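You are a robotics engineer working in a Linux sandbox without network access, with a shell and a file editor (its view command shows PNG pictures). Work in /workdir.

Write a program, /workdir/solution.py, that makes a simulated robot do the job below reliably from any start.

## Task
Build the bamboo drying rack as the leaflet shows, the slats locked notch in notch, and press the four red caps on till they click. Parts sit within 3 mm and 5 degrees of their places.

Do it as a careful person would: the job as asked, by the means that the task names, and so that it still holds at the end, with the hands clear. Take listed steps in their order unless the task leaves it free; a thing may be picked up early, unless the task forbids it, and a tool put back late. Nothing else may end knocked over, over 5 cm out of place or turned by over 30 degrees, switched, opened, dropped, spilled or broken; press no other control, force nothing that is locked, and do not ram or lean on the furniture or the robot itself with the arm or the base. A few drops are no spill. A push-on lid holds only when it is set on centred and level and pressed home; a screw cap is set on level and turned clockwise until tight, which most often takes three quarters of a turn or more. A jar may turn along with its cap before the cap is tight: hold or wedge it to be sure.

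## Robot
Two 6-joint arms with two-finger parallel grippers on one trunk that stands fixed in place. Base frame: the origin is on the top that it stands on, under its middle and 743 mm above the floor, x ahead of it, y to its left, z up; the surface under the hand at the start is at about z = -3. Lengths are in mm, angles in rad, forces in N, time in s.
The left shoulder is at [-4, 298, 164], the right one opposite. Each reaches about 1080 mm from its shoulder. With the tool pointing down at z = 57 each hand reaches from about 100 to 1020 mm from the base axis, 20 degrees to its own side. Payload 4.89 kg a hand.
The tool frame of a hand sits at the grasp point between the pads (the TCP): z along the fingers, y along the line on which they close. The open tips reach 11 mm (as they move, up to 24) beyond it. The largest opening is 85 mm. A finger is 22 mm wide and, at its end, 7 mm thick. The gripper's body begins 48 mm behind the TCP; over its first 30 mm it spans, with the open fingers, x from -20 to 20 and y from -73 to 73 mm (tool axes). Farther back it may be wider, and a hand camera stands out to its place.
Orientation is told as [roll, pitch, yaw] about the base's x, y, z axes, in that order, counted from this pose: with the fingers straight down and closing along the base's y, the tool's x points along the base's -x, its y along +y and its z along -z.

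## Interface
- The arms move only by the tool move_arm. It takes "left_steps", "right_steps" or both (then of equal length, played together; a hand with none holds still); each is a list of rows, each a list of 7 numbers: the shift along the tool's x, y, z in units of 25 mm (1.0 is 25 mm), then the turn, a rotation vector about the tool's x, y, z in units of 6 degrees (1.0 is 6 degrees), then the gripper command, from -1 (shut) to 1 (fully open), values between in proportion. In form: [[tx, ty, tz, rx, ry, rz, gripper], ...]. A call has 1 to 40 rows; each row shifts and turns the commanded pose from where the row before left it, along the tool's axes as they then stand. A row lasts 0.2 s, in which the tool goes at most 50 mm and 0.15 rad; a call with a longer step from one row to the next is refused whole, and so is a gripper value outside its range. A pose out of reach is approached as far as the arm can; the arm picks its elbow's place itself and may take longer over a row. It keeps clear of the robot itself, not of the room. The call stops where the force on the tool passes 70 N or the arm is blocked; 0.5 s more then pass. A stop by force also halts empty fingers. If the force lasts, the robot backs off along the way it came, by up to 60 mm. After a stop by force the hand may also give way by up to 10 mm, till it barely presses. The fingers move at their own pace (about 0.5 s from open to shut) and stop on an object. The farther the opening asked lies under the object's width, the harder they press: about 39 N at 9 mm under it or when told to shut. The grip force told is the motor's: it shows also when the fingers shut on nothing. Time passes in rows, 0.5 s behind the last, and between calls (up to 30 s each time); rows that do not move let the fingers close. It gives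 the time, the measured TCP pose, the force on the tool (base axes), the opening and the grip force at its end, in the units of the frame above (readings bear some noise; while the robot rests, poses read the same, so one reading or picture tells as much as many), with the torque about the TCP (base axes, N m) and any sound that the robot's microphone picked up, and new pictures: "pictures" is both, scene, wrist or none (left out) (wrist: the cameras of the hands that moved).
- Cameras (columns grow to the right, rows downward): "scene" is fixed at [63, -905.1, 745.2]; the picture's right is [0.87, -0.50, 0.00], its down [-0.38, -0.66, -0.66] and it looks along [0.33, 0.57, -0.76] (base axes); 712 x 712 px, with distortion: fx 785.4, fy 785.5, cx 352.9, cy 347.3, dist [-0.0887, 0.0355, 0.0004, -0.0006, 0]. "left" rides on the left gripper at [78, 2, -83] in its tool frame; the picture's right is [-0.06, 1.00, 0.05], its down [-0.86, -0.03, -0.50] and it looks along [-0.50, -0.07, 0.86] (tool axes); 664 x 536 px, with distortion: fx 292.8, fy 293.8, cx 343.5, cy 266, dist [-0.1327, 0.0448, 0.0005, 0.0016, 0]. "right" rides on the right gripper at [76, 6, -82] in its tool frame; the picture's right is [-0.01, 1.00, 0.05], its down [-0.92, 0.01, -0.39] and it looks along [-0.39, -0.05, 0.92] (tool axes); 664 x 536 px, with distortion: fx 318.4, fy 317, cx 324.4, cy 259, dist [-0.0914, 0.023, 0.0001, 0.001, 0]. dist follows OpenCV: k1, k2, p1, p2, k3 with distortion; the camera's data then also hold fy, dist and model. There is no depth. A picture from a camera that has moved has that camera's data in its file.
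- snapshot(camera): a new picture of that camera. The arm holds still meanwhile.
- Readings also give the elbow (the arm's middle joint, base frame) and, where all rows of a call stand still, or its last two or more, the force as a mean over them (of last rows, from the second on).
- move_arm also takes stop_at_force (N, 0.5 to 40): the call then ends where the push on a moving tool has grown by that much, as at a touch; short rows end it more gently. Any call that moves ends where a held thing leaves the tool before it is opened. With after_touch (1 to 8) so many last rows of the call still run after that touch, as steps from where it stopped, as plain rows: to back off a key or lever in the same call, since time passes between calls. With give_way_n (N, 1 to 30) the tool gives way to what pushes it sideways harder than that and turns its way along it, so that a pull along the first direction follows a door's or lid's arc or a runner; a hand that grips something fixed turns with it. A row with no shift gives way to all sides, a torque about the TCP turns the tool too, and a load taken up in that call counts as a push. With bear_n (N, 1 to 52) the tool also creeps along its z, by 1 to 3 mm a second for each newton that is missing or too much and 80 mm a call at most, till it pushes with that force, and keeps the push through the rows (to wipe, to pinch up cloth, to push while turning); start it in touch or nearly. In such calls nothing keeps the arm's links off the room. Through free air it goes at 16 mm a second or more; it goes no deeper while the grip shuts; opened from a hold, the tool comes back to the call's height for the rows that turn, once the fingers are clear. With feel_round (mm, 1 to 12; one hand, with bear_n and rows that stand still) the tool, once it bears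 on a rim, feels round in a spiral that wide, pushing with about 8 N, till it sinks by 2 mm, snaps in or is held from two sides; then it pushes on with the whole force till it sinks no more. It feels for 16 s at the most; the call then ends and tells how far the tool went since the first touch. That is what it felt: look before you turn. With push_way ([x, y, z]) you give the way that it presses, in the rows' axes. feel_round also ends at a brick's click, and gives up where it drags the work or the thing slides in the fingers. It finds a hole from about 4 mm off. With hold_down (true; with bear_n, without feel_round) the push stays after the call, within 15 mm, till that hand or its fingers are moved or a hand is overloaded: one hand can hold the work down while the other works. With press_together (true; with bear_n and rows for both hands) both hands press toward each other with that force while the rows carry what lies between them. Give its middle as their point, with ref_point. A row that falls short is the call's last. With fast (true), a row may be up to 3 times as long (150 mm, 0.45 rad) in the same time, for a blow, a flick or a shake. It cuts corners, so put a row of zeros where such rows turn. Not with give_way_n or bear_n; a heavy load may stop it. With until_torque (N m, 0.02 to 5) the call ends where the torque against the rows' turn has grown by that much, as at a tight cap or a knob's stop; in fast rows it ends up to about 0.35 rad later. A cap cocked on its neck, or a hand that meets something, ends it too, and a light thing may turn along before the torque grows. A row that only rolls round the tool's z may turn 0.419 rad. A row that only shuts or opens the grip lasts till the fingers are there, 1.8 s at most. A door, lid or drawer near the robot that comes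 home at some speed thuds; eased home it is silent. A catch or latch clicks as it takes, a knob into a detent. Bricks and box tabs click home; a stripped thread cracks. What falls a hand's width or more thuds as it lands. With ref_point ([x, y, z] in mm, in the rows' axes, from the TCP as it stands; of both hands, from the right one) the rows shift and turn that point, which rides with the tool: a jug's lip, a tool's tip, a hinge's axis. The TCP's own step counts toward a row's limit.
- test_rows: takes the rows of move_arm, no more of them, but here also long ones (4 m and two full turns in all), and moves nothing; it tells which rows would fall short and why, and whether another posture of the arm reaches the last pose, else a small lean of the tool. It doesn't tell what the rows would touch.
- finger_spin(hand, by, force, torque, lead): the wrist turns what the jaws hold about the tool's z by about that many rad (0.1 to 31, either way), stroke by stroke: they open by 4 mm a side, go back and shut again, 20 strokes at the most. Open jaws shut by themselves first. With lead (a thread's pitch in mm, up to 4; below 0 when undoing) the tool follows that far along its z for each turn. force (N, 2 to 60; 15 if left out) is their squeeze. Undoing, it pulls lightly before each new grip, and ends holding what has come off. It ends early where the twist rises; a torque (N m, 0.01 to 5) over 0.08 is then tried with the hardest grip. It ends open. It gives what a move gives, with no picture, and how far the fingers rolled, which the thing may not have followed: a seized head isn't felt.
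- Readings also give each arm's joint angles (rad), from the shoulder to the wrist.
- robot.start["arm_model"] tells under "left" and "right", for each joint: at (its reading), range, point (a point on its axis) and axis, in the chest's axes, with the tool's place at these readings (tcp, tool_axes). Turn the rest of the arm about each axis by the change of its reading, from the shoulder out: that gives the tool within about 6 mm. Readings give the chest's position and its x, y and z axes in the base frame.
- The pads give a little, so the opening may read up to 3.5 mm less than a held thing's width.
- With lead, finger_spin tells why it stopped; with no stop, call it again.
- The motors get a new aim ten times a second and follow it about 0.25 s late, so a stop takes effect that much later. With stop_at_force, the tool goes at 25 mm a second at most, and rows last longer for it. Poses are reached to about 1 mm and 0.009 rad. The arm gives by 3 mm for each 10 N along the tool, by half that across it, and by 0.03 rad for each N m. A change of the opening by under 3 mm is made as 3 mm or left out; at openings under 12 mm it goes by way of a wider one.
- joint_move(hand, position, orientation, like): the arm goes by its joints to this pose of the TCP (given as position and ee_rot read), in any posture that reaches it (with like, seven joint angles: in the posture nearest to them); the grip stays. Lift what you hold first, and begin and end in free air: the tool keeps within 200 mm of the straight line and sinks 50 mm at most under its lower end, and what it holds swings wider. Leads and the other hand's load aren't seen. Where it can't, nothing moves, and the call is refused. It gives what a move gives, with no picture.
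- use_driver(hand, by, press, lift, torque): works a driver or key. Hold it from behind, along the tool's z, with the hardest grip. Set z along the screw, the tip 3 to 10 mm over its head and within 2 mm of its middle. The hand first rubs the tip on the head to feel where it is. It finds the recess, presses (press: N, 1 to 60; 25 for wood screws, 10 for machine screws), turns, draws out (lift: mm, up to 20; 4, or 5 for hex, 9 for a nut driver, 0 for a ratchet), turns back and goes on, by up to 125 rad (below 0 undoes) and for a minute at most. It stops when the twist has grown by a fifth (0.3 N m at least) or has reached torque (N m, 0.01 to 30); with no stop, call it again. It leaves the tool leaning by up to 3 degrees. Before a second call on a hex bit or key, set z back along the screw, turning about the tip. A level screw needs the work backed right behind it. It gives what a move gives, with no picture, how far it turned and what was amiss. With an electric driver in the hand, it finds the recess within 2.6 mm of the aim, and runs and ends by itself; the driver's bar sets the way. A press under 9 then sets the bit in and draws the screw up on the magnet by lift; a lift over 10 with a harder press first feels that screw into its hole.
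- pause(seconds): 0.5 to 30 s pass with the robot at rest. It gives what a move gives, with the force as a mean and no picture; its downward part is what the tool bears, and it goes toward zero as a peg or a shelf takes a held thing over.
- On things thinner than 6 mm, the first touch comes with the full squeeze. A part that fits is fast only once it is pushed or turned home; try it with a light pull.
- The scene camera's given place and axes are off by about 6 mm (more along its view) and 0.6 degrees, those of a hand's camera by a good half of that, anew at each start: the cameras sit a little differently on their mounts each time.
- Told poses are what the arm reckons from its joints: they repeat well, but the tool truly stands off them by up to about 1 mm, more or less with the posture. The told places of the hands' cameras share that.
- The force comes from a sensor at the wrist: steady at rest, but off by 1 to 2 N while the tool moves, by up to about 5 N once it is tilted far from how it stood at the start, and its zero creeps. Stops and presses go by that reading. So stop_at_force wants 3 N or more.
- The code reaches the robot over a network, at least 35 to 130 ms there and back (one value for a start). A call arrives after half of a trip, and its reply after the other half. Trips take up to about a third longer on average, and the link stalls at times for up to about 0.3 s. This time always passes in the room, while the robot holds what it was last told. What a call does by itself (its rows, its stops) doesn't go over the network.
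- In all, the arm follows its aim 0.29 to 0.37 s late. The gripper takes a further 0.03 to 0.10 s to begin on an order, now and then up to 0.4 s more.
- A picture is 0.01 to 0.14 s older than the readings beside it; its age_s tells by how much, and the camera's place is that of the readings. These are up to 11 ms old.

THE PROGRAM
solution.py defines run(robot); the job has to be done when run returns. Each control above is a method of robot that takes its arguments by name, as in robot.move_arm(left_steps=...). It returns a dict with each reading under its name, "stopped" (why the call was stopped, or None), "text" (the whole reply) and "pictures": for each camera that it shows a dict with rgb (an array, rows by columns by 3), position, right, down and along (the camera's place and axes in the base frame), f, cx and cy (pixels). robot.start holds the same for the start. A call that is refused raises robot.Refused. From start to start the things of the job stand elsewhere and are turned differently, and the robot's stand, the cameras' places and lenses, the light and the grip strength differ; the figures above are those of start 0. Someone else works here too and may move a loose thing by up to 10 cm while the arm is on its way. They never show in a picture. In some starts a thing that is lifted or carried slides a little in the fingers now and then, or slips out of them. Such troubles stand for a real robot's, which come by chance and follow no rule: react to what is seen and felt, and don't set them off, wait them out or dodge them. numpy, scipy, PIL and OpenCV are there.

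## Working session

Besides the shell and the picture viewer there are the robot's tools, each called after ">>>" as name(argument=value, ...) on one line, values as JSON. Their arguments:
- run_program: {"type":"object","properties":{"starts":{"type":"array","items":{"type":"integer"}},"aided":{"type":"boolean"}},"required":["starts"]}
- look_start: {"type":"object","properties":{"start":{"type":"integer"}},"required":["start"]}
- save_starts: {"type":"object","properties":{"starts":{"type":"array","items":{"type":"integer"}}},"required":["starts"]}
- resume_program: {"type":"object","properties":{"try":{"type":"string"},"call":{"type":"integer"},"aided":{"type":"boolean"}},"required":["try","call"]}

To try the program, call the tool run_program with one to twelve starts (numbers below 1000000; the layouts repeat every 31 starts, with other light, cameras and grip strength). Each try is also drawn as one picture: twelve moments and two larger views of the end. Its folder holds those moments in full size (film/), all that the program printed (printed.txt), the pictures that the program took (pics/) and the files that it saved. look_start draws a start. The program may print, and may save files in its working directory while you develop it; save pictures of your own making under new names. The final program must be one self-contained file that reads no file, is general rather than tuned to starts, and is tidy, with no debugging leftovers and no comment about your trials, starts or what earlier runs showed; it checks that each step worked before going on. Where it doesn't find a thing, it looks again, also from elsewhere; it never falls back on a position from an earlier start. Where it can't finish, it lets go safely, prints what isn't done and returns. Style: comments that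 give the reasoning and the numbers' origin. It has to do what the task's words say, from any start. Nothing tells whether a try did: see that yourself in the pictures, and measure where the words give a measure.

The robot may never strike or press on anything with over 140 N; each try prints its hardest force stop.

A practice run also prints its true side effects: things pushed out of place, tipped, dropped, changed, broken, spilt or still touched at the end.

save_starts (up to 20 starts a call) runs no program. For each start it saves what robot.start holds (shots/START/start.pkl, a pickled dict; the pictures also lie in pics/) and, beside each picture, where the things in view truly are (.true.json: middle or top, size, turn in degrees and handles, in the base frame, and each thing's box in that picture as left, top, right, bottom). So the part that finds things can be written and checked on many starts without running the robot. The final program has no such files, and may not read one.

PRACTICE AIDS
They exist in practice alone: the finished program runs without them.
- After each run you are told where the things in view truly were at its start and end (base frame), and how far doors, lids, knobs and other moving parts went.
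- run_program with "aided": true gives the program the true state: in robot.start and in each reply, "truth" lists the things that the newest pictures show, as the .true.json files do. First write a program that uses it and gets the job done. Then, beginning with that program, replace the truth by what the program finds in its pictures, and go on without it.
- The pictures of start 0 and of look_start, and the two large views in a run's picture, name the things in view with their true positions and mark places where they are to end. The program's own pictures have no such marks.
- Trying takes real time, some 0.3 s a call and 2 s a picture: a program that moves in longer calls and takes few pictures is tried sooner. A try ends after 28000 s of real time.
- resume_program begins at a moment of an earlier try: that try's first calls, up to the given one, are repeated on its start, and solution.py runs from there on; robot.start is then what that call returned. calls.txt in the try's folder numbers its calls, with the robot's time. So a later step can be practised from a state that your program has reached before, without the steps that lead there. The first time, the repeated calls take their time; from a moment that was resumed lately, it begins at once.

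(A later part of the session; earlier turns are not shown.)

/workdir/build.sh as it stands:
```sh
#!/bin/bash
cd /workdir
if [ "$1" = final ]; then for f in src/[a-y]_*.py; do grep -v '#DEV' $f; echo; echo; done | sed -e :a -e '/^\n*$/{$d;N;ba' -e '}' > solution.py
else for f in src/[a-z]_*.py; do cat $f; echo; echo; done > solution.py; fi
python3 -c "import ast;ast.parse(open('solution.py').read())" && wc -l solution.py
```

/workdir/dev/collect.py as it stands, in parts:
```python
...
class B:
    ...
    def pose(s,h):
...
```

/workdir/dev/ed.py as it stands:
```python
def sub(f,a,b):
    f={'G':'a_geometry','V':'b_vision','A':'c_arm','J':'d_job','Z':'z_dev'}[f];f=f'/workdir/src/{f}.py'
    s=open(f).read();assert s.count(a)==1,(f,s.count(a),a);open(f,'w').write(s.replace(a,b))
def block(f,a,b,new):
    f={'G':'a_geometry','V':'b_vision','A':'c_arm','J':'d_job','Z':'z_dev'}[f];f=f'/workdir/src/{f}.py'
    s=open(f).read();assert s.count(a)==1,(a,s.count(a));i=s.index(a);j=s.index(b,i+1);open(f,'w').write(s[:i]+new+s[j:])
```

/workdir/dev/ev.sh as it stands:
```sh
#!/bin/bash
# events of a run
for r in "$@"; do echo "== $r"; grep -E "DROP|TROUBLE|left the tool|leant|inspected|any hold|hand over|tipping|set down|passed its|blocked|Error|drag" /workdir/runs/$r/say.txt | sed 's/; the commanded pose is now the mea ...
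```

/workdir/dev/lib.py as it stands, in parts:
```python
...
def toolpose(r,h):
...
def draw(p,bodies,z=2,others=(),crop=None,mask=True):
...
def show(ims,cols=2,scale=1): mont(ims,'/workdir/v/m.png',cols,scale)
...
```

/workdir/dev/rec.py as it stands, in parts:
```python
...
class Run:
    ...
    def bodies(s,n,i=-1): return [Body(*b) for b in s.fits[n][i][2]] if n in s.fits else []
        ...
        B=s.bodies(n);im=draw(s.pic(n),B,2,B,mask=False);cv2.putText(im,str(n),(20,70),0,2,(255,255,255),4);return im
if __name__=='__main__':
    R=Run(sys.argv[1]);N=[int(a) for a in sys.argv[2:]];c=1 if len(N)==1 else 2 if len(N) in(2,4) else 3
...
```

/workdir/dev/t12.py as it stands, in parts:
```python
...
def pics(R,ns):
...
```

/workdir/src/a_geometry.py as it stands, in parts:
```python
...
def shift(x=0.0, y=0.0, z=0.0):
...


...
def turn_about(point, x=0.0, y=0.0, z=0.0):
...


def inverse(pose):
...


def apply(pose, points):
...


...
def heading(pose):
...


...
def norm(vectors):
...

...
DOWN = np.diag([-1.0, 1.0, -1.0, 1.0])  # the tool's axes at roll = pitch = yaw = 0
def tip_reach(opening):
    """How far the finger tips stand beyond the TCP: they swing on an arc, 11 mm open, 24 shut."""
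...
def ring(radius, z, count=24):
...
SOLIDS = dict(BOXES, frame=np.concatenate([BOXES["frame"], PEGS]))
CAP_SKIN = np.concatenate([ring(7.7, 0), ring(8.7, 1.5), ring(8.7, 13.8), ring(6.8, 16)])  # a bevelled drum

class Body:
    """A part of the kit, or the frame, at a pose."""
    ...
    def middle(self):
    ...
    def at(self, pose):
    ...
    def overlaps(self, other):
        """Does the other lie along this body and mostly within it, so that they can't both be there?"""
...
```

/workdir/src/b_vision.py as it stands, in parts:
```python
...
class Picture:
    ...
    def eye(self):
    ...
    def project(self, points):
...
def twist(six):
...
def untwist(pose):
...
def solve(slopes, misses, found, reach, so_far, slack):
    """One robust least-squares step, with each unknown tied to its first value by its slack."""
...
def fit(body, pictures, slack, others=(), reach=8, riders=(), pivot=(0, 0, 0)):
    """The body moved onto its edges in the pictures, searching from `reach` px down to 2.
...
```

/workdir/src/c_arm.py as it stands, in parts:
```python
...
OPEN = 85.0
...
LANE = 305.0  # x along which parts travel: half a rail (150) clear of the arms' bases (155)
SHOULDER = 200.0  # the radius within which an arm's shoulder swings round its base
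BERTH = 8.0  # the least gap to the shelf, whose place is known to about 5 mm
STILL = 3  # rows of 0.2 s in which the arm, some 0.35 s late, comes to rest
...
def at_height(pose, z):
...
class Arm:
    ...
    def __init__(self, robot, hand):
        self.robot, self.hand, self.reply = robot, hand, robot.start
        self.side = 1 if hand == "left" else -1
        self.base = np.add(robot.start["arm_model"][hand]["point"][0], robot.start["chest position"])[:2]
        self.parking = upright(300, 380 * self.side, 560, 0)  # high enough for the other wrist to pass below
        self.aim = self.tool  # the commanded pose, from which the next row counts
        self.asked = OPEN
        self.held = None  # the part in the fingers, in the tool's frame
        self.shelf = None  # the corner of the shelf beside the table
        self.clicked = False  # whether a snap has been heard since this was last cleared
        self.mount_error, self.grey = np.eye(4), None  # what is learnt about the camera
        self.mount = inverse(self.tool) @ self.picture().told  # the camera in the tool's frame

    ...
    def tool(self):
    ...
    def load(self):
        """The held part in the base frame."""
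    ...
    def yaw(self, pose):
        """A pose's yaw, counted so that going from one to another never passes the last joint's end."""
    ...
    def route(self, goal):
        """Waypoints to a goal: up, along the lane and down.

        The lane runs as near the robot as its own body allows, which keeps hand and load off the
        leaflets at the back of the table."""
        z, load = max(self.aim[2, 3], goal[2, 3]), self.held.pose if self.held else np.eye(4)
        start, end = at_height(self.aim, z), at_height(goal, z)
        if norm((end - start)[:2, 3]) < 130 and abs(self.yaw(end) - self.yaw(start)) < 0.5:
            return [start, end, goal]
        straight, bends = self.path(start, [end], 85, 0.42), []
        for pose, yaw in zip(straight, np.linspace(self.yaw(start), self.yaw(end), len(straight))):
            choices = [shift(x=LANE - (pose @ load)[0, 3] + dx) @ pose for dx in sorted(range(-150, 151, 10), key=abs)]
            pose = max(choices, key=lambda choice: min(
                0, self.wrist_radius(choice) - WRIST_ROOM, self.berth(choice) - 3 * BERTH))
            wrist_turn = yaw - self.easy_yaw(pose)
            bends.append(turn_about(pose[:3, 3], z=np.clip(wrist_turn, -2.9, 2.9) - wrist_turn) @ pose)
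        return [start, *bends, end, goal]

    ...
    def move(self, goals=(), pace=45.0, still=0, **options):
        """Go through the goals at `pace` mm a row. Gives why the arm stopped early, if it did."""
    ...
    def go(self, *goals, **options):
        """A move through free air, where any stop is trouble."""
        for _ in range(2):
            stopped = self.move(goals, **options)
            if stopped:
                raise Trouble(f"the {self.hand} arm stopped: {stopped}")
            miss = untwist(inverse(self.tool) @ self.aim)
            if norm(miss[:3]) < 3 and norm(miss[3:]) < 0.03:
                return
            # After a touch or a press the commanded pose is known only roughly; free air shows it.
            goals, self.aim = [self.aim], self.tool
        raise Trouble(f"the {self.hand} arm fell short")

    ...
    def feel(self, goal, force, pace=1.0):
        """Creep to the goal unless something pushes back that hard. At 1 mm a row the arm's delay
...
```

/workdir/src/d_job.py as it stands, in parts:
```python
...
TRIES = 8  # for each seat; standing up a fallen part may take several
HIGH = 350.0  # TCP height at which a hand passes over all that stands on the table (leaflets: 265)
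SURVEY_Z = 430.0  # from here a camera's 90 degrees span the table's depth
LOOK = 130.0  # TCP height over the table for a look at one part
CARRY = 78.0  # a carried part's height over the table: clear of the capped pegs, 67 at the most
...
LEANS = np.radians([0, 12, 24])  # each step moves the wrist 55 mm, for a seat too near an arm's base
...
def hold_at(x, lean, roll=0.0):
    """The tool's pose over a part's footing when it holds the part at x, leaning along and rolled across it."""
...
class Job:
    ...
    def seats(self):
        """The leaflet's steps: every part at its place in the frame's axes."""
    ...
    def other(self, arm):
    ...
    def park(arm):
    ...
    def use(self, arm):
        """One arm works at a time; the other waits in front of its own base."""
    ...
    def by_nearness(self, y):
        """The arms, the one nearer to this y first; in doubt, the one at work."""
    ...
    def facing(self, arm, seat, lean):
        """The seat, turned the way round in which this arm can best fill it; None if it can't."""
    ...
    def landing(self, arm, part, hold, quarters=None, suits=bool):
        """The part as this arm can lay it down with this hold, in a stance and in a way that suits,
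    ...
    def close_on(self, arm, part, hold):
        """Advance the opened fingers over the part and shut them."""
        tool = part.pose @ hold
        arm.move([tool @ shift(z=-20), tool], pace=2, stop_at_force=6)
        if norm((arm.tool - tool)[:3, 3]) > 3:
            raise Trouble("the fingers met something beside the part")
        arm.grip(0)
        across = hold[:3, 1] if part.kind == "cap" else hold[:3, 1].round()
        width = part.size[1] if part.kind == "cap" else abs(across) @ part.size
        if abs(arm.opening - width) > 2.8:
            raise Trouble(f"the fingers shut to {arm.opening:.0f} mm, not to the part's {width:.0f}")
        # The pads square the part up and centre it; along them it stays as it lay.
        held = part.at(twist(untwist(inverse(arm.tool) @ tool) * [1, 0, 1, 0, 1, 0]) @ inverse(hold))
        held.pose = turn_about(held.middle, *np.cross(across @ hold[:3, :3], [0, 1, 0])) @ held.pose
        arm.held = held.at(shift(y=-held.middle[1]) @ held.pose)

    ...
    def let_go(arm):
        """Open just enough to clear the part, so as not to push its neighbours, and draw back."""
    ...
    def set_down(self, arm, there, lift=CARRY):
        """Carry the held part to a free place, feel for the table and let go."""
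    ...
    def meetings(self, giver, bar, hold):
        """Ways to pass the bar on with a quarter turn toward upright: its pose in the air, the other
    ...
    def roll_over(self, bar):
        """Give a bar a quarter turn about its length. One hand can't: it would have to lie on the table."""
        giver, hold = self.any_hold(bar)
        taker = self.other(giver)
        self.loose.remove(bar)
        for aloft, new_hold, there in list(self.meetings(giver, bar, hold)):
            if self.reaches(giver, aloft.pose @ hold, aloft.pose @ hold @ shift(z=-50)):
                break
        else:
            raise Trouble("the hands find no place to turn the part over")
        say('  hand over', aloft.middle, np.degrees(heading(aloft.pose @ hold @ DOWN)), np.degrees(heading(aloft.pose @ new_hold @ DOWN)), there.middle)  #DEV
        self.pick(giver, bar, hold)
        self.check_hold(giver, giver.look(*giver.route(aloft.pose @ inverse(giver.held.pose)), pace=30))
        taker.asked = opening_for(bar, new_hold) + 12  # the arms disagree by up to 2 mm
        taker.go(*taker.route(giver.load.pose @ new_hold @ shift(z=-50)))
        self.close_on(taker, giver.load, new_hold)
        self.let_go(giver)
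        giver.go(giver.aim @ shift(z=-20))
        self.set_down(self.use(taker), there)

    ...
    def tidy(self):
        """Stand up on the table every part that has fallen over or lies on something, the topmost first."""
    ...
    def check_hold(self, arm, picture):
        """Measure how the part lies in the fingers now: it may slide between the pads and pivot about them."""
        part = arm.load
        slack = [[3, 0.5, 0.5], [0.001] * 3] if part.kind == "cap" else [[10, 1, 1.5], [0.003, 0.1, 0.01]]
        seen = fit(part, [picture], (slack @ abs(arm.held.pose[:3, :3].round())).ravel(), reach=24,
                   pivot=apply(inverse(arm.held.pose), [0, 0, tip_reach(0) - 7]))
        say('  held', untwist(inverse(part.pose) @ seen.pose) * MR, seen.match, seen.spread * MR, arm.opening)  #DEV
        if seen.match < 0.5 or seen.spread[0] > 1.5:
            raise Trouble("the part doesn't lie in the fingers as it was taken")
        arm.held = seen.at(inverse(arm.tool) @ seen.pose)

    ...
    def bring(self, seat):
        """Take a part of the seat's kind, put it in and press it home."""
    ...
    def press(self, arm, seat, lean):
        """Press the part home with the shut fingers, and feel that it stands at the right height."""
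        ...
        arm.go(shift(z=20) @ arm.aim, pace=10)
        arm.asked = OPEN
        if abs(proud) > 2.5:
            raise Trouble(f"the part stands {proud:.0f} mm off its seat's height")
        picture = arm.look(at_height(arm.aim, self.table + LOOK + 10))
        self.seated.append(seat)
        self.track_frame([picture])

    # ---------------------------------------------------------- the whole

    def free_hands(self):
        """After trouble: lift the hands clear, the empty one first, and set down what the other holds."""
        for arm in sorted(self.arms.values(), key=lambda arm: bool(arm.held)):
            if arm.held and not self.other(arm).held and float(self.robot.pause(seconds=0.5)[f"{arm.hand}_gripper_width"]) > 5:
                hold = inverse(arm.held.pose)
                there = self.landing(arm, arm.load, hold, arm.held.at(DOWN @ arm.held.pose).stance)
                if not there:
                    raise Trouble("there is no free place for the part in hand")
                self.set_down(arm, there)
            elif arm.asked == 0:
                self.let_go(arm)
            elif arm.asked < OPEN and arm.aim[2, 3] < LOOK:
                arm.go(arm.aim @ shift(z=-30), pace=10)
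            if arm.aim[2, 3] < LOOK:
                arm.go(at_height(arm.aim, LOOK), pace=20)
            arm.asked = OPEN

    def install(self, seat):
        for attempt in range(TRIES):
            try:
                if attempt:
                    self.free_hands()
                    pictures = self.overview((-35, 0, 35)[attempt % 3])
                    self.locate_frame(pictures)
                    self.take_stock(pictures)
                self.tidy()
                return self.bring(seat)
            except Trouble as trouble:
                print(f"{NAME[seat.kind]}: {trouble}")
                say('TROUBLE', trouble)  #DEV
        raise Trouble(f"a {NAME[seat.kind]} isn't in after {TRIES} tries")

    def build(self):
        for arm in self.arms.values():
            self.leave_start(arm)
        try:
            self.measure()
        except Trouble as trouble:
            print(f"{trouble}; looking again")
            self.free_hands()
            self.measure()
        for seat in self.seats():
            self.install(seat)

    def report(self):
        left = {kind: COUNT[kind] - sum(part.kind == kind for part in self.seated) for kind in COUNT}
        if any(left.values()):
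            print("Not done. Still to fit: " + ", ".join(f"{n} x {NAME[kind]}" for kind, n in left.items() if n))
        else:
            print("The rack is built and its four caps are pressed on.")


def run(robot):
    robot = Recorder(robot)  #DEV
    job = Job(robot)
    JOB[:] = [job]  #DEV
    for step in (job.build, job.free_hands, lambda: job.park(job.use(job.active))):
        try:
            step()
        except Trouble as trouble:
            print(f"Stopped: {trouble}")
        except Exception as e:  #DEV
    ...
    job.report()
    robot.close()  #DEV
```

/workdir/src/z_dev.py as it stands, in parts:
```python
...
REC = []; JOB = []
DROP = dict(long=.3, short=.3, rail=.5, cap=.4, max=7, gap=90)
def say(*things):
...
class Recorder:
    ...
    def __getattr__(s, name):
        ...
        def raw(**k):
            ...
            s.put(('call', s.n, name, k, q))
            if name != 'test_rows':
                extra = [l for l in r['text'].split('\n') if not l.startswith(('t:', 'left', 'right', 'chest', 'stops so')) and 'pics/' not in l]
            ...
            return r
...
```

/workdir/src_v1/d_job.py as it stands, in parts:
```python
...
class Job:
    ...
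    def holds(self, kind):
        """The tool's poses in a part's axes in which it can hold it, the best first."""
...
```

```bash
cd /workdir/dev && cat jt.py | head -40; ./ev.sh 017_start59; python3 - <<'E'
from rec import *
R=Run('017_start59')
st=R.calls[0][2]
for h in ('left','right'):
    m=st['arm_model'][h]
    for k,v in m.items(): print(h,k,np.round(v,3).tolist())
seen=set()
for n,(name,k,r) in R.calls.items():
    if name=='test_rows' and 'short' in r['text']:
        import re
        key=re.sub(r'[-\d.]+','',r['text'])
        if key not in seen: seen.add(key);print(n,list(k)[0],r['text'][:500])
E
```

```text
import pickle,numpy as np,sys,glob
from scipy.spatial.transform import Rotation as Ro
from scipy.optimize import least_squares
np.set_printoptions(precision=1,suppress=True,linewidth=200)
R0=np.diag([-1.,1,-1])
for d in sorted(glob.glob('runs/*'))[-2:]:
  L=pickle.load(open(d+'/log.pkl','rb'));M=L[0]['right']
  def fk(q):
    p=np.array(M['tcp']);R=np.array(M['tool_axes']).T
    for j in range(6,-1,-1):
        Q=Ro.from_rotvec(np.array(M['axis'][j])*(q[j]-M['at'][j])).as_matrix();o=np.array(M['point'][j]);p=o+Q@(p-o);R=Q@R
    return p+[0,0,164],R
  def ik(p,R,q0):
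    def f(q):
        a,b=fk(q);return np.r_[a-p,300*Ro.from_matrix(b@R.T).as_rotvec(),q[2]]
    return least_squares(f,q0).x
  I=[0,1,3,4,5,6];q00=None;E=[];EE=[]
  for i,r in enumerate(L[3:]):
    q=np.array(r['right_joint angles']);qc=ik(*r['cmd']['right'],q)
    Rm=Ro.from_euler('xyz',r['right_ee_rot']).as_matrix()@R0
    if q00 is None:q00=qc
    e=np.r_[r['right_position']-r['cmd']['right'][0],1000*Ro.from_matrix(Rm@r['cmd']['right'][1].T).as_rotvec()]
    if i<41: print((qc-q00)[I]*1000,(q-q00)[I]*1000,e)
    else: E.append(e);EE.append((q-qc)[I]*1000)
  print(np.mean(E,0),np.std(E,0),np.abs(E).max(0));print(np.mean(EE,0),np.std(EE,0),np.abs(EE).max(0))
== 017_start59
#83   any hold right long 0 [298.6 -303.7 1.7] [-19.0 0.0 26.3] [0.0 0.0] berth 137.35 room 3.72
#93   set down [305.3 -221.5 1.9] 0 -0.15
#115   any hold right long 0 [312.4 -353.7 1.6] [-2.9 0.0 27.5] [7.0 -0.0] berth 106.79 room 3.56
#125   set down [305.3 -221.5 1.9] 0 0.09
#153   any hold right short 0 [298.0 -395.7 2.5] [-17.4 0.0 27.5] [7.0 -0.0] berth 90.59 room 4.56
#163   set down [305.3 -221.5 1.9] 0 0.52
#172    ! 406.60 ['row 4 (right hand): the held thing left the tool']
#208   inspected 5 short [300.8 -237.9 4.8] 1.30 -> [302.3 -237.6 0.5] 1 [-0.0 0.0] [35, 57, 96, 95, 33, 45, 71, 72] 
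#209   any hold right short 1 [302.3 -237.6 0.5] [0.0 0.0 26.3] [0.0 0.0] berth 175.99 room 4.60
#246 TROUBLE the hands find no place to turn the part over
#278   inspected 5 short [301.3 -238.2 6.8] 1.30 -> [302.2 -237.7 0.3] 1 [0.0 -0.0] [36, 55, 96, 96, 34, 44, 72, 71] 
#279   any hold right short 1 [302.2 -237.7 0.3] [0.0 0.0 26.3] [0.0 0.0] berth 175.94 room 4.46
#316 TROUBLE the hands find no place to turn the part over
#348   inspected 5 short [300.8 -238.0 4.8] 1.30 -> [302.4 -237.7 0.3] 1 [0.0 -0.0] [35, 61, 96, 96, 34, 43, 70, 69] 
#349   any hold right short 1 [302.4 -237.7 0.3] [0.0 0.0 26.3] [0.0 0.0] berth 175.91 room 4.46
#386 TROUBLE the hands find no place to turn the part over
#419   inspected 5 short [302.0 -237.9 8.8] 1.30 -> [302.2 -237.7 0.3] 1 [0.0 -0.0] [37, 56, 97, 97, 34, 46, 73, 71] 
#420   any hold right short 1 [302.2 -237.7 0.3] [0.0 0.0 26.3] [0.0 0.0] berth 175.91 room 4.47
#457 TROUBLE the hands find no place to turn the part over
#489   inspected 5 short [301.9 -238.3 8.8] 1.30 -> [302.2 -237.7 0.4] 1 [0.0 -0.0] [41, 56, 95, 95, 33, 44, 72, 71] 
#490   any hold right short 1 [302.2 -237.7 0.4] [0.0 0.0 26.3] [0.0 0.0] berth 175.91 room 4.56
#527 TROUBLE the hands find no place to turn the part over
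#560   inspected 5 short [300.7 -238.3 4.8] 1.30 -> [302.1 -237.7 0.2] 1 [0.0 -0.0] [36, 58, 96, 96, 33, 44, 72, 73] 
#561   any hold right short 1 [302.1 -237.7 0.2] [0.0 0.0 26.3] [0.0 0.0] berth 175.93 room 4.33
#598 TROUBLE the hands find no place to turn the part over
#630   inspected 5 short [301.2 -238.0 6.8] 1.29 -> [302.4 -237.6 0.5] 1 [0.0 0.0] [36, 60, 97, 97, 34, 44, 72, 72] 
#631   any hold right short 1 [302.4 -237.6 0.5] [0.0 0.0 26.3] [0.0 0.0] berth 175.98 room 4.63
#668 TROUBLE the hands find no place to turn the part over
left at [0.394, 0.243, 0.0, 1.336, 1.577, 1.571, 0.397]
left range [[-2.967, 2.967], [-1.658, 1.955], [0.0, 0.0], [0.035, 2.862], [-1.152, 4.765], [-2.967, 2.967], [-3.054, 3.054]]
left point [[60.0, 420.0, 0.0], [7.0, 292.6, 0.0], [7.0, 292.6, 0.0], [151.6, 374.3, 412.6], [513.6, 223.9, 409.7], [464.8, 106.6, 409.7], [557.1, 68.3, 309.6]]
left axis [[0.0, 0.0, -1.0], [0.384, 0.923, 0.0], [0.0, 0.0, 0.0], [0.384, 0.923, 0.0], [-0.384, -0.923, 0.0], [0.923, -0.384, -0.001], [0.001, -0.0, 1.0]]Traceback (most recent call last):
  File "<stdin>", line 6, in <module>
    return _wrapfunc(a, 'round', decimals=decimals, out=out)
    return _wrapit(obj, method, *args, **kwds)
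    result = getattr(arr, method)(*args, **kwds)
numpy._core._exceptions._UFuncOutputCastingError: Cannot cast ufunc 'multiply' output from dtype('float64') to dtype('bool') with casting rule 'same_kind'
```

```bash
cd /workdir/dev && python3 - <<'E'
from rec import *
R=Run('017_start59')
st=R.calls[0][2]
for h in ('right',):
    m=st['arm_model'][h]
    for k,v in m.items(): print(h,k,v)
seen=set()
import re
for n,(name,k,r) in R.calls.items():
    if name=='test_rows' and 'short' in r['text']:
        key=re.sub(r'[-\d.]+','',r['text'])
        if key not in seen: seen.add(key);print(n,list(k)[0],r['text'][:600])
E
```

```text
right at [-0.25429, 0.15429, 0.0, 1.46206, 1.61757, 1.5687, -0.25429]
right range [[-2.96706, 2.96706], [-1.65806, 1.95477], [0.0, 0.0], [0.03491, 2.86234], [-1.15192, 4.76475], [-2.96706, 2.96706], [-3.05433, 3.05433]]
right point [[60.0, -420.0, 0.0], [94.7, -286.4, 0.0], [94.7, -286.4, 0.0], [124.9, -429.7, 420.0], [503.9, -528.2, 402.2], [535.9, -405.3, 402.2], [632.9, -430.3, 302.3]]
right axis [[0.0, 0.0, 1.0], [0.2516, 0.9678, 0.0], [0.0, 0.0, 0.0], [0.2516, 0.9678, 0.0], [-0.2516, -0.9678, 0.0], [-0.9678, 0.2516, -0.0013], [0.0018, 0.0016, -1.0]]
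right slides [False, False, False, False, False, False, False]
right tcp [633.1, -430.0, 160.3]
right tool_axes [[-1.0, 0.0, -0.0018], [0.0, 1.0, 0.0016], [0.0018, 0.0016, -1.0]]
81 left_steps left hand would fall short: row 9, 10, 11, 12, 13, 14, 15, 16 (row 9: joint 3 at its end (1 is at the shoulder); short by 77.0 mm and 0.367 rad; another posture of the arm reaches the last pose)
82 left_steps left hand would fall short: row 8, 9, 10, 11, 12, 13, 14, 15, 16 (row 8: joint 3 at its end (1 is at the shoulder); short by 36.0 mm and 0.157 rad; another posture of the arm reaches the last pose)
149 right_steps right hand would fall short: row 9, 10 (row 9: the arm would meet the robot's body; short by 78.0 mm and 0.0 rad; no clear posture reaches the last pose from here; it does with the tool turned by [-0.157, 0.209, 0.017] rad about the base axes)
211 left_steps left hand would fall short: row 9, 10, 11 (row 9: joint 3 at its end (1 is at the shoulder); short by 68.0 mm and 0.349 rad; another posture of the arm reaches the last pose)
212 left_steps left hand would fall short: row 8, 9, 10, 11 (row 8: joint 3 at its end (1 is at the shoulder); short by 47.0 mm and 0.227 rad; another posture of the arm reaches the last pose)
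213 left_steps left hand would fall short: row 9, 10, 11, 12, 13 (row 9: joint 3 at its end (1 is at the shoulder); short by 79.0 mm and 0.367 rad; another posture of the arm reaches the last pose)
215 left_steps left hand would fall short: row 8, 9, 10, 11, 12, 13 (row 8: joint 3 at its end (1 is at the shoulder); short by 38.0 mm and 0.157 rad; another posture of the arm reaches the last pose)
```

```bash
cd /workdir/dev && cat > kin.py <<'E'
from rec import *
class Kin:
    def __init__(s,st,h):
        s.M=M=st['arm_model'][h];s.chest=np.array(st['chest position']);s.I=[0,1,3,4,5,6]
        s.ax=np.array(M['axis'])[s.I];s.pt=np.array(M['point'])[s.I]+s.chest;s.at=np.array(M['at'])[s.I];s.rng=np.array(M['range'])[s.I]
        s.T0=np.eye(4);s.T0[:3,:3]=np.array(M['tool_axes']).T;s.T0[:3,3]=M['tcp']+s.chest
    def fk(s,q,jac=False):
        T=np.eye(4);A=[];P=[]
        for j in range(6):
            A.append(T[:3,:3]@s.ax[j]);P.append(apply(T,s.pt[j]));T=T@turn_about(s.pt[j],*s.ax[j]*(q[j]-s.at[j]))
        T=T@s.T0;A=np.array(A);P=np.array(P)
        return (T,np.r_[np.cross(A,T[:3,3]-P).T,300*A.T],P) if jac else T
    def ik(s,G,q):
        q=q.copy()
        for i in range(30):
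            T,J,_=s.fk(q,True);e=np.r_[(G-T)[:3,3],300*cv2.Rodrigues(G[:3,:3]@T[:3,:3].T)[0][:,0]]
            if norm(e)<.3:return q,True
            d=np.linalg.solve(J.T@J+np.eye(6)*50,J.T@e);q+=d*min(1,.3/abs(d).max())
        return q,False
    def follow(s,q,T,rows):
        out=[]
        for r in rows:
            T=T@twist(np.array(r[:6])*np.repeat([25,np.radians(6)],3));q,ok=s.ik(T,q)
            out.append((q,ok and (q>s.rng[:,0]).all() and (q<s.rng[:,1]).all(),T))
        return out
if __name__=='__main__':
    R=Run(sys.argv[1]);st=R.calls[0][2]
    for n in map(int,sys.argv[2:]):
        name,k,r=R.calls[n];h=list(k)[0][:-6];m=n
        while R.calls[m][0]=='test_rows':m-=1
        p=R.calls[m][2];K=Kin(st,h);print(n,r['text'][:100])
        for q,ok,T in K.follow(np.array(p[h+'_joint angles'])[K.I],toolpose(p,h),k[h+'_steps'])[-7:]:print('  ',q,ok,T[:3,3].round(),T[:3,2],np.degrees(heading(T@DOWN)).round())
E
python3 kin.py 017_start59 81 211 213 214 215 216
```

```text
81 left hand would fall short: row 9, 10, 11, 12, 13, 14, 15, 16 (row 9: joint 3 at its end (1 is at th
   [ 1.05  0.81 -0.02  0.84  1.56 -2.23] False [ 315. -311.  560.] [-0. -0. -1.] 171.0
   [ 1.01  0.82 -0.02  0.85  1.56 -2.28] False [ 351. -311.  560.] [-0. -0. -1.] 171.0
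   [ 1.02  0.95 -0.02  0.94  1.57 -2.27] False [ 351. -311.  415.] [-0. -0. -1.] 171.0
   [ 1.02  1.46 -0.76  0.7   1.57 -2.27] False [ 351. -312.  270.] [-0. -0. -1.] 171.0
   [ 1.02  1.79 -1.06  0.73  1.57 -2.27] False [ 350. -312.  124.] [-0. -0. -1.] 171.0
   [ 1.02  2.   -1.17  0.83  1.57 -2.27] False [ 350. -312.   12.] [-0. -0. -1.] 171.0
   [ 1.02  2.   -1.17  0.83  1.57 -2.27] False [ 350. -312.   12.] [-0. -0. -1.] 171.0
211 left hand would fall short: row 9, 10, 11 (row 9: joint 3 at its end (1 is at the shoulder); short b
   [ 1.01  0.66  0.16  0.83  1.57 -2.18] False [ 307. -225.  561.] [-0. -0. -1.] 177.0
   [ 0.91  0.69  0.16  0.86  1.57 -2.28] False [ 393. -225.  561.] [-0. -0. -1.] 177.0
   [ 0.91  0.63  0.55  1.18  1.57 -2.28] True [ 392. -225.  415.] [-0. -0. -1.] 177.0
   [ 0.91  0.55  1.06  1.61  1.57 -2.28] True [ 392. -226.  270.] [-0. -0. -1.] 177.0
   [ 0.91  0.62  1.32  1.94  1.57 -2.28] True [ 392. -226.  125.] [-0. -0. -1.] 177.0
   [ 0.91  0.75  1.42  2.17  1.57 -2.28] True [ 391. -227.   12.] [-0. -0. -1.] 177.0
   [ 0.91  0.75  1.42  2.17  1.57 -2.28] True [ 391. -227.   12.] [-0. -0. -1.] 177.0
213 left hand would fall short: row 9, 10, 11, 12, 13 (row 9: joint 3 at its end (1 is at the shoulder);
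   [ 1.06  0.73  0.15  0.9   1.56 -2.21] False [ 317. -316.  561.] [-0. -0. -1.] 172.0
   [ 0.99  0.75  0.15  0.92  1.56 -2.3 ] False [ 386. -315.  561.] [-0. -0. -1.] 172.0
   [ 0.99  0.88  0.15  1.04  1.57 -2.3 ] False [ 385. -316.  416.] [-0. -0. -1.] 172.0
   [ 0.99  0.8   0.64  1.44  1.57 -2.3 ] True [ 385. -316.  270.] [-0. -0. -1.] 172.0
   [ 0.99  0.82  0.97  1.8   1.57 -2.3 ] True [ 385. -317.  125.] [-0. -0. -1.] 172.0
   [ 0.99  0.92  1.09  2.01  1.57 -2.3 ] True [ 385. -317.   12.] [-0. -0. -1.] 172.0
   [ 0.99  0.92  1.09  2.01  1.57 -2.3 ] True [ 385. -317.   12.] [-0. -0. -1.] 172.0
214 left hand would fall short: row 9, 10, 11 (row 9: joint 3 at its end (1 is at the shoulder); short b
   [ 1.01  0.66  0.16  0.83  1.57 -2.18] False [ 307. -225.  561.] [-0. -0. -1.] 177.0
   [ 0.91  0.69  0.16  0.86  1.57 -2.28] False [ 393. -225.  561.] [-0. -0. -1.] 177.0
   [ 0.91  0.63  0.54  1.18  1.57 -2.28] True [ 393. -226.  415.] [-0. -0. -1.] 177.0
   [ 0.91  0.55  1.06  1.61  1.57 -2.28] True [ 393. -226.  270.] [-0. -0. -1.] 177.0
   [ 0.91  0.63  1.32  1.94  1.57 -2.28] True [ 393. -226.  125.] [-0. -0. -1.] 177.0
   [ 0.91  0.75  1.42  2.17  1.57 -2.28] True [ 392. -227.   12.] [-0. -0. -1.] 177.0
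   [ 0.91  0.75  1.42  2.17  1.57 -2.28] True [ 392. -227.   12.] [-0. -0. -1.] 177.0
215 left hand would fall short: row 8, 9, 10, 11, 12, 13 (row 8: joint 3 at its end (1 is at the shoulde
   [ 1.05  0.9  -0.13  0.8   1.56 -2.15] False [ 347. -362.  561.] [-0. -0. -1.] 174.0
   [ 1.    0.92 -0.13  0.82  1.56 -2.23] False [ 400. -361.  561.] [-0. -0. -1.] 174.0
   [ 1.    1.04 -0.13  0.93  1.57 -2.24] False [ 400. -362.  416.] [-0. -0. -1.] 174.0
   [ 1.    1.16 -0.06  1.1   1.57 -2.24] False [ 400. -362.  270.] [-0. -0. -1.] 174.0
   [ 1.    1.63 -0.69  0.95  1.57 -2.24] False [ 399. -363.  125.] [-0. -0. -1.] 174.0
   [ 1.    1.85 -0.83  1.02  1.57 -2.24] False [ 399. -363.   13.] [-0. -0. -1.] 174.0
   [ 1.    1.85 -0.83  1.02  1.57 -2.24] False [ 399. -363.   13.] [-0. -0. -1.] 174.0
216 left hand would fall short: row 9, 10, 11 (row 9: joint 3 at its end (1 is at the shoulder); short b
   [ 1.01  0.66  0.15  0.82  1.57 -2.19] False [ 307. -226.  561.] [-0. -0. -1.] 177.0
   [ 0.91  0.69  0.15  0.86  1.57 -2.29] False [ 393. -226.  561.] [-0. -0. -1.] 177.0
   [ 0.91  0.63  0.54  1.18  1.57 -2.29] True [ 392. -226.  415.] [-0. -0. -1.] 177.0
   [ 0.91  0.55  1.06  1.61  1.57 -2.29] True [ 392. -226.  270.] [-0. -0. -1.] 177.0
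   [ 0.91  0.63  1.32  1.94  1.57 -2.28] True [ 392. -227.  125.] [-0. -0. -1.] 177.0
   [ 0.91  0.75  1.42  2.17  1.57 -2.28] True [ 392. -227.   12.] [-0. -0. -1.] 177.0
   [ 0.91  0.75  1.42  2.17  1.57 -2.28] True [ 392. -227.   12.] [-0. -0. -1.] 177.0
```

```bash
cd /workdir/dev && cat > t14.py <<'E'
from t12 import *
import re,lib
D=[];L=[]
for d in sorted(glob.glob('/workdir/runs/01[467]_*')):
    R=Run(d);kind=None;ns=[];ls=[]
    for l in open(d+'/say.txt'):
        m=re.match(r'#(\d+) (cap|long|short|rail) ',l)
        if m: kind=m[2]
        m=re.match(r'#(\d+)\s+held',l)
        if m and kind=='cap': ns.append(int(m[1]))
        m=re.match(r'#(\d+)\s+part',l)
        if m and kind=='cap': ls.append(int(m[1]))
    if not ns: continue
    sc=R.bodies(list(R.fits)[0])[0].scale
    for p in pics(R,ns[:2]): D.append((p,Body('cap',p.tool@inverse(hold_at(0,0)),sc)))
    for n,p in zip(ls[:2],pics(R,ls[:2])): L.append((p,R.bodies(n)[0]))
print(len(D))
for prm in ((7.7,1.5,8.7,13.8,6.8),(8.5,1,8.9,13.8,6.8),(8.5,1,8.7,13.8,6.8),(8.2,1,9,14,7),(8.9,.3,9,14,7),(8.5,.5,8.9,14.5,7.4),(8,1,8.9,14.5,7.4),(8,1,8.9,15,8),(7.7,1.5,8.7,15,7.7),(7.7,1.5,9,14.5,7.5)):
    a,b,c,d,e=prm;lib.CAP_SKIN=np.concatenate([ring(a,0),ring(c,b),ring(c,d),ring(e,16)])
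    M=[];X=[]
    for p,cap in D:
        s=fit(cap,[p],[3,.5,.5,.001,.001,.001],reach=24);M.append(s.match);X.append(untwist(inverse(cap.pose)@s.pose)[:3])
    M2=[fit(c,[p],[3,3,.3,.001,.001,.001],reach=3).match for p,c in L]
    print(prm,'held %.2f min %.2f'%(np.mean(M),np.min(M)),np.median(X,0),np.std(X,0),'lying %.2f min %.2f'%(np.mean(M2),np.min(M2)))
E
timeout 500 python3 t14.py
```

```text
8
(7.7, 1.5, 8.7, 13.8, 6.8) held 0.50 min 0.00 [ 0.03  0.15 -0.  ] [1.27 0.11 0.09] lying 0.68 min 0.00
(8.5, 1, 8.9, 13.8, 6.8) held 0.80 min 0.00 [-0.01  0.14  0.08] [0.94 0.13 0.06] lying 0.76 min 0.00
(8.5, 1, 8.7, 13.8, 6.8) held 0.78 min 0.00 [0.05 0.04 0.14] [1.21 0.09 0.09] lying 0.73 min 0.00
(8.2, 1, 9, 14, 7) held 0.80 min 0.00 [-0.07  0.15  0.02] [0.92 0.15 0.06] lying 0.77 min 0.00
(8.9, 0.3, 9, 14, 7) held 0.75 min 0.00 [ 0.32  0.16 -0.03] [0.95 0.13 0.07] lying 0.74 min 0.00
(8.5, 0.5, 8.9, 14.5, 7.4) held 0.72 min 0.00 [-0.06  0.05 -0.03] [0.92 0.1  0.06] lying 0.76 min 0.00
(8, 1, 8.9, 14.5, 7.4) held 0.79 min 0.00 [-0.19  0.17 -0.05] [0.91 0.16 0.09] lying 0.77 min 0.00
(8, 1, 8.9, 15, 8) held 0.60 min 0.00 [-0.61  0.07 -0.04] [0.94 0.07 0.03] lying 0.71 min 0.00
(7.7, 1.5, 8.7, 15, 7.7) held 0.80 min 0.00 [-0.6   0.16  0.02] [0.94 0.17 0.06] lying 0.77 min 0.00
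(7.7, 1.5, 9, 14.5, 7.5) held 0.79 min 0.00 [-0.36  0.18 -0.04] [0.91 0.16 0.07] lying 0.75 min 0.00
```

```bash
cd /workdir/dev && sed -i 's/01\[467\]/01[2-7]/; s/ns\[:2\]/ns[:4]/; s/^for prm in .*/for prm in ((7.7,1.5,8.7,13.8,6.8),(8.5,1,8.9,13.8,6.8),(8.2,1,9,14,7),(8.2,1,8.9,14,7),(8.5,.5,9,14,6.5),(9,.1,9,13.5,6.5),(8.6,.5,8.8,14,7)):/' t14.py && echo "print(np.round(M,2))" >> t14.py && timeout 560 python3 t14.py
```

```text
Traceback (most recent call last):
  File "/workdir/dev/t14.py", line 5, in <module>
    R=Run(d);kind=None;ns=[];ls=[]
  File "/workdir/dev/rec.py", line 6, in __init__
    s.d=d;s.calls={};s.fits={};f=open(d+'/rec.pkl','rb')
                                 ~~~~^^^^^^^^^^^^^^^^^^^
FileNotFoundError: [Errno 2] No such file or directory: '/workdir/runs/015_start0/rec.pkl'
```

```bash
cd /workdir/dev && sed -i 's/01\[2-7\]/01[23467]/' t14.py && timeout 560 python3 t14.py
```

```text
25
(7.7, 1.5, 8.7, 13.8, 6.8) held 0.48 min 0.00 [0.05 0.1  0.  ] [1.72 0.11 0.06] lying 0.76 min 0.00
(8.5, 1, 8.9, 13.8, 6.8) held 0.76 min 0.00 [0.29 0.13 0.07] [1.81 0.17 0.07] lying 0.83 min 0.00
(8.2, 1, 9, 14, 7) held 0.79 min 0.00 [0.12 0.18 0.04] [1.84 0.16 0.07] lying 0.82 min 0.00
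(8.2, 1, 8.9, 14, 7) held 0.75 min 0.00 [0.17 0.14 0.08] [1.8  0.15 0.07] lying 0.83 min 0.00
(8.5, 0.5, 9, 14, 6.5) held 0.79 min 0.00 [ 0.25  0.09 -0.03] [1.72 0.18 0.09] lying 0.80 min 0.00
(9, 0.1, 9, 13.5, 6.5) held 0.80 min 0.00 [ 0.7   0.17 -0.  ] [1.74 0.19 0.09] lying 0.81 min 0.00
(8.6, 0.5, 8.8, 14, 7) held 0.78 min 0.00 [0.35 0.15 0.04] [1.83 0.21 0.09] lying 0.84 min 0.00
[1.   1.   1.   0.74 1.   1.   1.   1.   0.12 0.23 0.18 0.25 0.93 0.96 1.   1.   1.   1.   0.68 0.93 0.   1.   1.   0.5  1.  ]
```

```bash
cd /workdir/dev && sed -i 's/^for prm in .*/for prm in ((8.5,.7,8.9,14,7),):/; s/D.append((p,Body/p.d=d;D.append((p,Body/' t14.py && cat >> t14.py <<'E'
ims=[]
for i in (3,8,9,18,20,23):
    p,cap=D[i];print(p.d);s=fit(cap,[p],[3,.5,.5,.001,.001,.001],reach=24)
    c=p.project(cap.middle).astype(int)
    im=draw(p,[s],4,crop=(c[0]-50,c[1]-50,c[0]+50,c[1]+50));ims.append((255*(im/255)**.7).astype('uint8'))
show(ims,3)
E
timeout 560 python3 t14.py
```

```text
25
(8.5, 0.7, 8.9, 14, 7) held 0.79 min 0.00 [0.23 0.16 0.04] [1.75 0.2  0.07] lying 0.83 min 0.00
[1.   1.   1.   0.7  1.   1.   1.   1.   0.13 0.27 0.21 0.25 0.92 0.96 1.   1.   1.   1.   0.78 0.93 0.   1.   1.   0.61 1.  ]
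/workdir/runs/012_start5
/workdir/runs/013_start9
/workdir/runs/013_start9
/workdir/runs/016_start61
/workdir/runs/017_start32
/workdir/runs/017_start35
```

View /workdir/v/m.png

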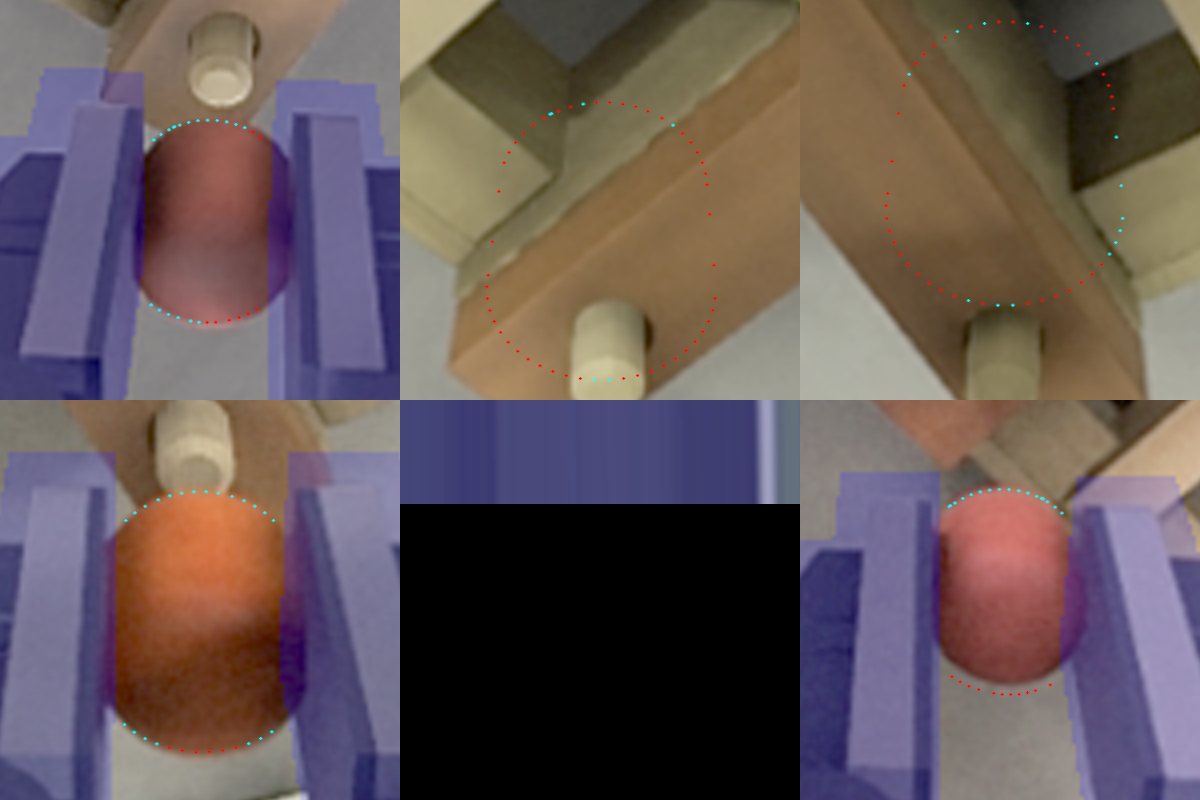

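```bash
cd /workdir/dev && python3 - <<'E'
from ed import *
sub('G','[ring(7.7, 0), ring(8.7, 1.5), ring(8.7, 13.8), ring(6.8, 16)]','[ring(8.5, 0), ring(8.9, 0.7), ring(8.9, 14), ring(7, 16)]')
sub('J','if seen.match < 0.5 or seen.spread[0] > 1.5:','''# Of a cap only two arcs show between the fingers, and one is enough.
        if seen.match < (0.3 if part.kind == "cap" else 0.5) or seen.spread[0] > 1.5:''')
sub('A','''        for _ in range(2):
            stopped = self.move(goals, **options)''','''        for tolerance in (1.6 if "still" in options else 3, 3):  # at rest a pose is reached to about 1 mm
            stopped = self.move(goals, **options)''')
sub('A','if norm(miss[:3]) < 3 and','if norm(miss[:3]) < tolerance and')
sub('J','''HIGH = 350.0  # TCP height at which a hand passes over all that stands on the table (leaflets: 265)
''','')
sub('A','''SHOULDER = 200.0''','''HIGH = 350.0  # TCP height at which a hand passes over all that stands on the table (leaflets: 265)
CRUISE = 200.0  # and over all that stands near the lane
SHOULDER = 200.0''')
block('A','        z, load = max(self.aim[2, 3], goal[2, 3])','        straight, bends =','''        z, load = max(self.aim[2, 3], goal[2, 3]), self.held.pose if self.held else np.eye(4)
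        if norm((goal - self.aim)[:2, 3]) < 130 and abs(self.yaw(goal) - self.yaw(self.aim)) < 0.5:
            return [at_height(self.aim, z), at_height(goal, z), goal]
        start, end = (at_height(pose, np.clip(pose[2, 3], min(z, CRUISE), HIGH)) for pose in (self.aim, goal))
''')
sub('J','''        arm.move([tool @ shift(z=-20), tool], pace=2, stop_at_force=6)
        if norm((arm.tool - tool)[:3, 3]) > 3:''','''        if arm.move([tool @ shift(z=-20), tool], pace=2, stop_at_force=6) and norm((arm.tool - tool)[:3, 3]) > 3:''')
sub('J','taker.go(*taker.route(giver.load.pose @ new_hold @ shift(z=-50)))','taker.go(*taker.route(giver.load.pose @ new_hold @ shift(z=-50)), still=STILL)')
block('J','    def free_hands(self):','    def install(','''    def free_hands(self):
        """After trouble: lift the hands clear, the empty one first, and set down what the other holds."""
        for arm in sorted(self.arms.values(), key=lambda arm: bool(arm.held)):
            for _ in range(3):
                if arm.held and not self.other(arm).held:
                    with reported():
                        self.put_back(arm)
            if arm.asked == 0:
                self.let_go(arm)
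            elif arm.asked < OPEN and arm.aim[2, 3] < LOOK:
                arm.go(arm.aim @ shift(z=-30), pace=10)
            if arm.aim[2, 3] < LOOK:
                arm.go(at_height(arm.aim, LOOK), pace=20)
            arm.asked = OPEN

''')
E
grep -n "def let_go" -A6 ../src/d_job.py
```

```text
418:    def let_go(arm):
419-        """Open just enough to clear the part, so as not to push its neighbours, and draw back."""
420-        arm.held = None
421-        arm.grip(arm.opening + 7.5)
422-        arm.go(arm.aim @ shift(z=-30), pace=10)
423-
424-    def set_down(self, arm, there, lift=CARRY):
```

```bash
cd /workdir/dev && python3 - <<'E'
from ed import *
sub('J','''            for _ in range(3):
                if arm.held and not self.other(arm).held:
                    with reported():
                        self.put_back(arm)
''','''            if arm.held and not self.other(arm).held:
                there = self.landing(arm, arm.load, inverse(arm.held.pose), arm.held.at(DOWN @ arm.held.pose).stance)
                if there:
                    self.set_down(arm, there)
                else:  # onto whatever is below
                    arm.feel(at_height(arm.aim, self.table + tip_reach(0)), 5, pace=2)
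''')
sub('J','in list(self.meetings(giver, bar, hold)):','in self.meetings(giver, bar, hold):')
sub('J','''                self.tidy()
                return self.bring(seat)''','''                    if self.press_if_in(seat):
                        return
                self.tidy()
                return self.bring(seat)''')
sub('J','''    # ---------------------------------------------------------- the whole
''','''    def press_if_in(self, seat):
        """Press home a part that lies in this seat already. Gives whether there was one."""
        target = seat.at(self.frame.pose @ seat.pose)
        for part in self.loose:
            if (part.kind == seat.kind and part.stance == 0 and norm((part.middle - target.middle)[:2]) < 3
                    and target.overlaps(part)):
                for lean, arm in itertools.product(LEANS, self.by_nearness(part.middle[1])):
                    if turned := self.facing(arm, seat, lean):
                        self.loose.remove(part)
                        self.press(arm, turned, lean)
                        return True
        return False

    # ---------------------------------------------------------- the whole
''')
sub('J','''    for step in (job.build, job.free_hands, lambda: job.park(job.use(job.active))):''','''    for step in (job.build, job.free_hands, job.retire):''')
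sub('J','''    def report(self):''','''    def retire(self):
        self.free_hands()
        self.park(self.use(self.active))

    def report(self):''')
E
cd .. && ./build.sh
```

```text
1674 solution.py
```

```bash
cd /workdir/dev && python3 - <<'E'
from ed import *
sub('J','''                        self.loose.remove(part)
                        self.press(arm, turned, lean)''','''                        self.loose.remove(part)
                        arm.clicked = False
                        self.press(arm, turned, lean)''')
sub('J','''        for seat in self.seats():
''','''        for seat in self.seats():
            if ONLY and seat.kind not in ONLY: continue  #DEV
''')
sub('Z','DROP = dict(long=.3, short=.3, rail=.5, cap=.4, max=7, gap=90)','''DROP = dict(long=.7, short=.7, rail=.7, cap=.8, max=6, gap=70)
ONLY = ['rail', 'cap']''')
E
cd .. && ./build.sh
```

```text
1677 solution.py
```

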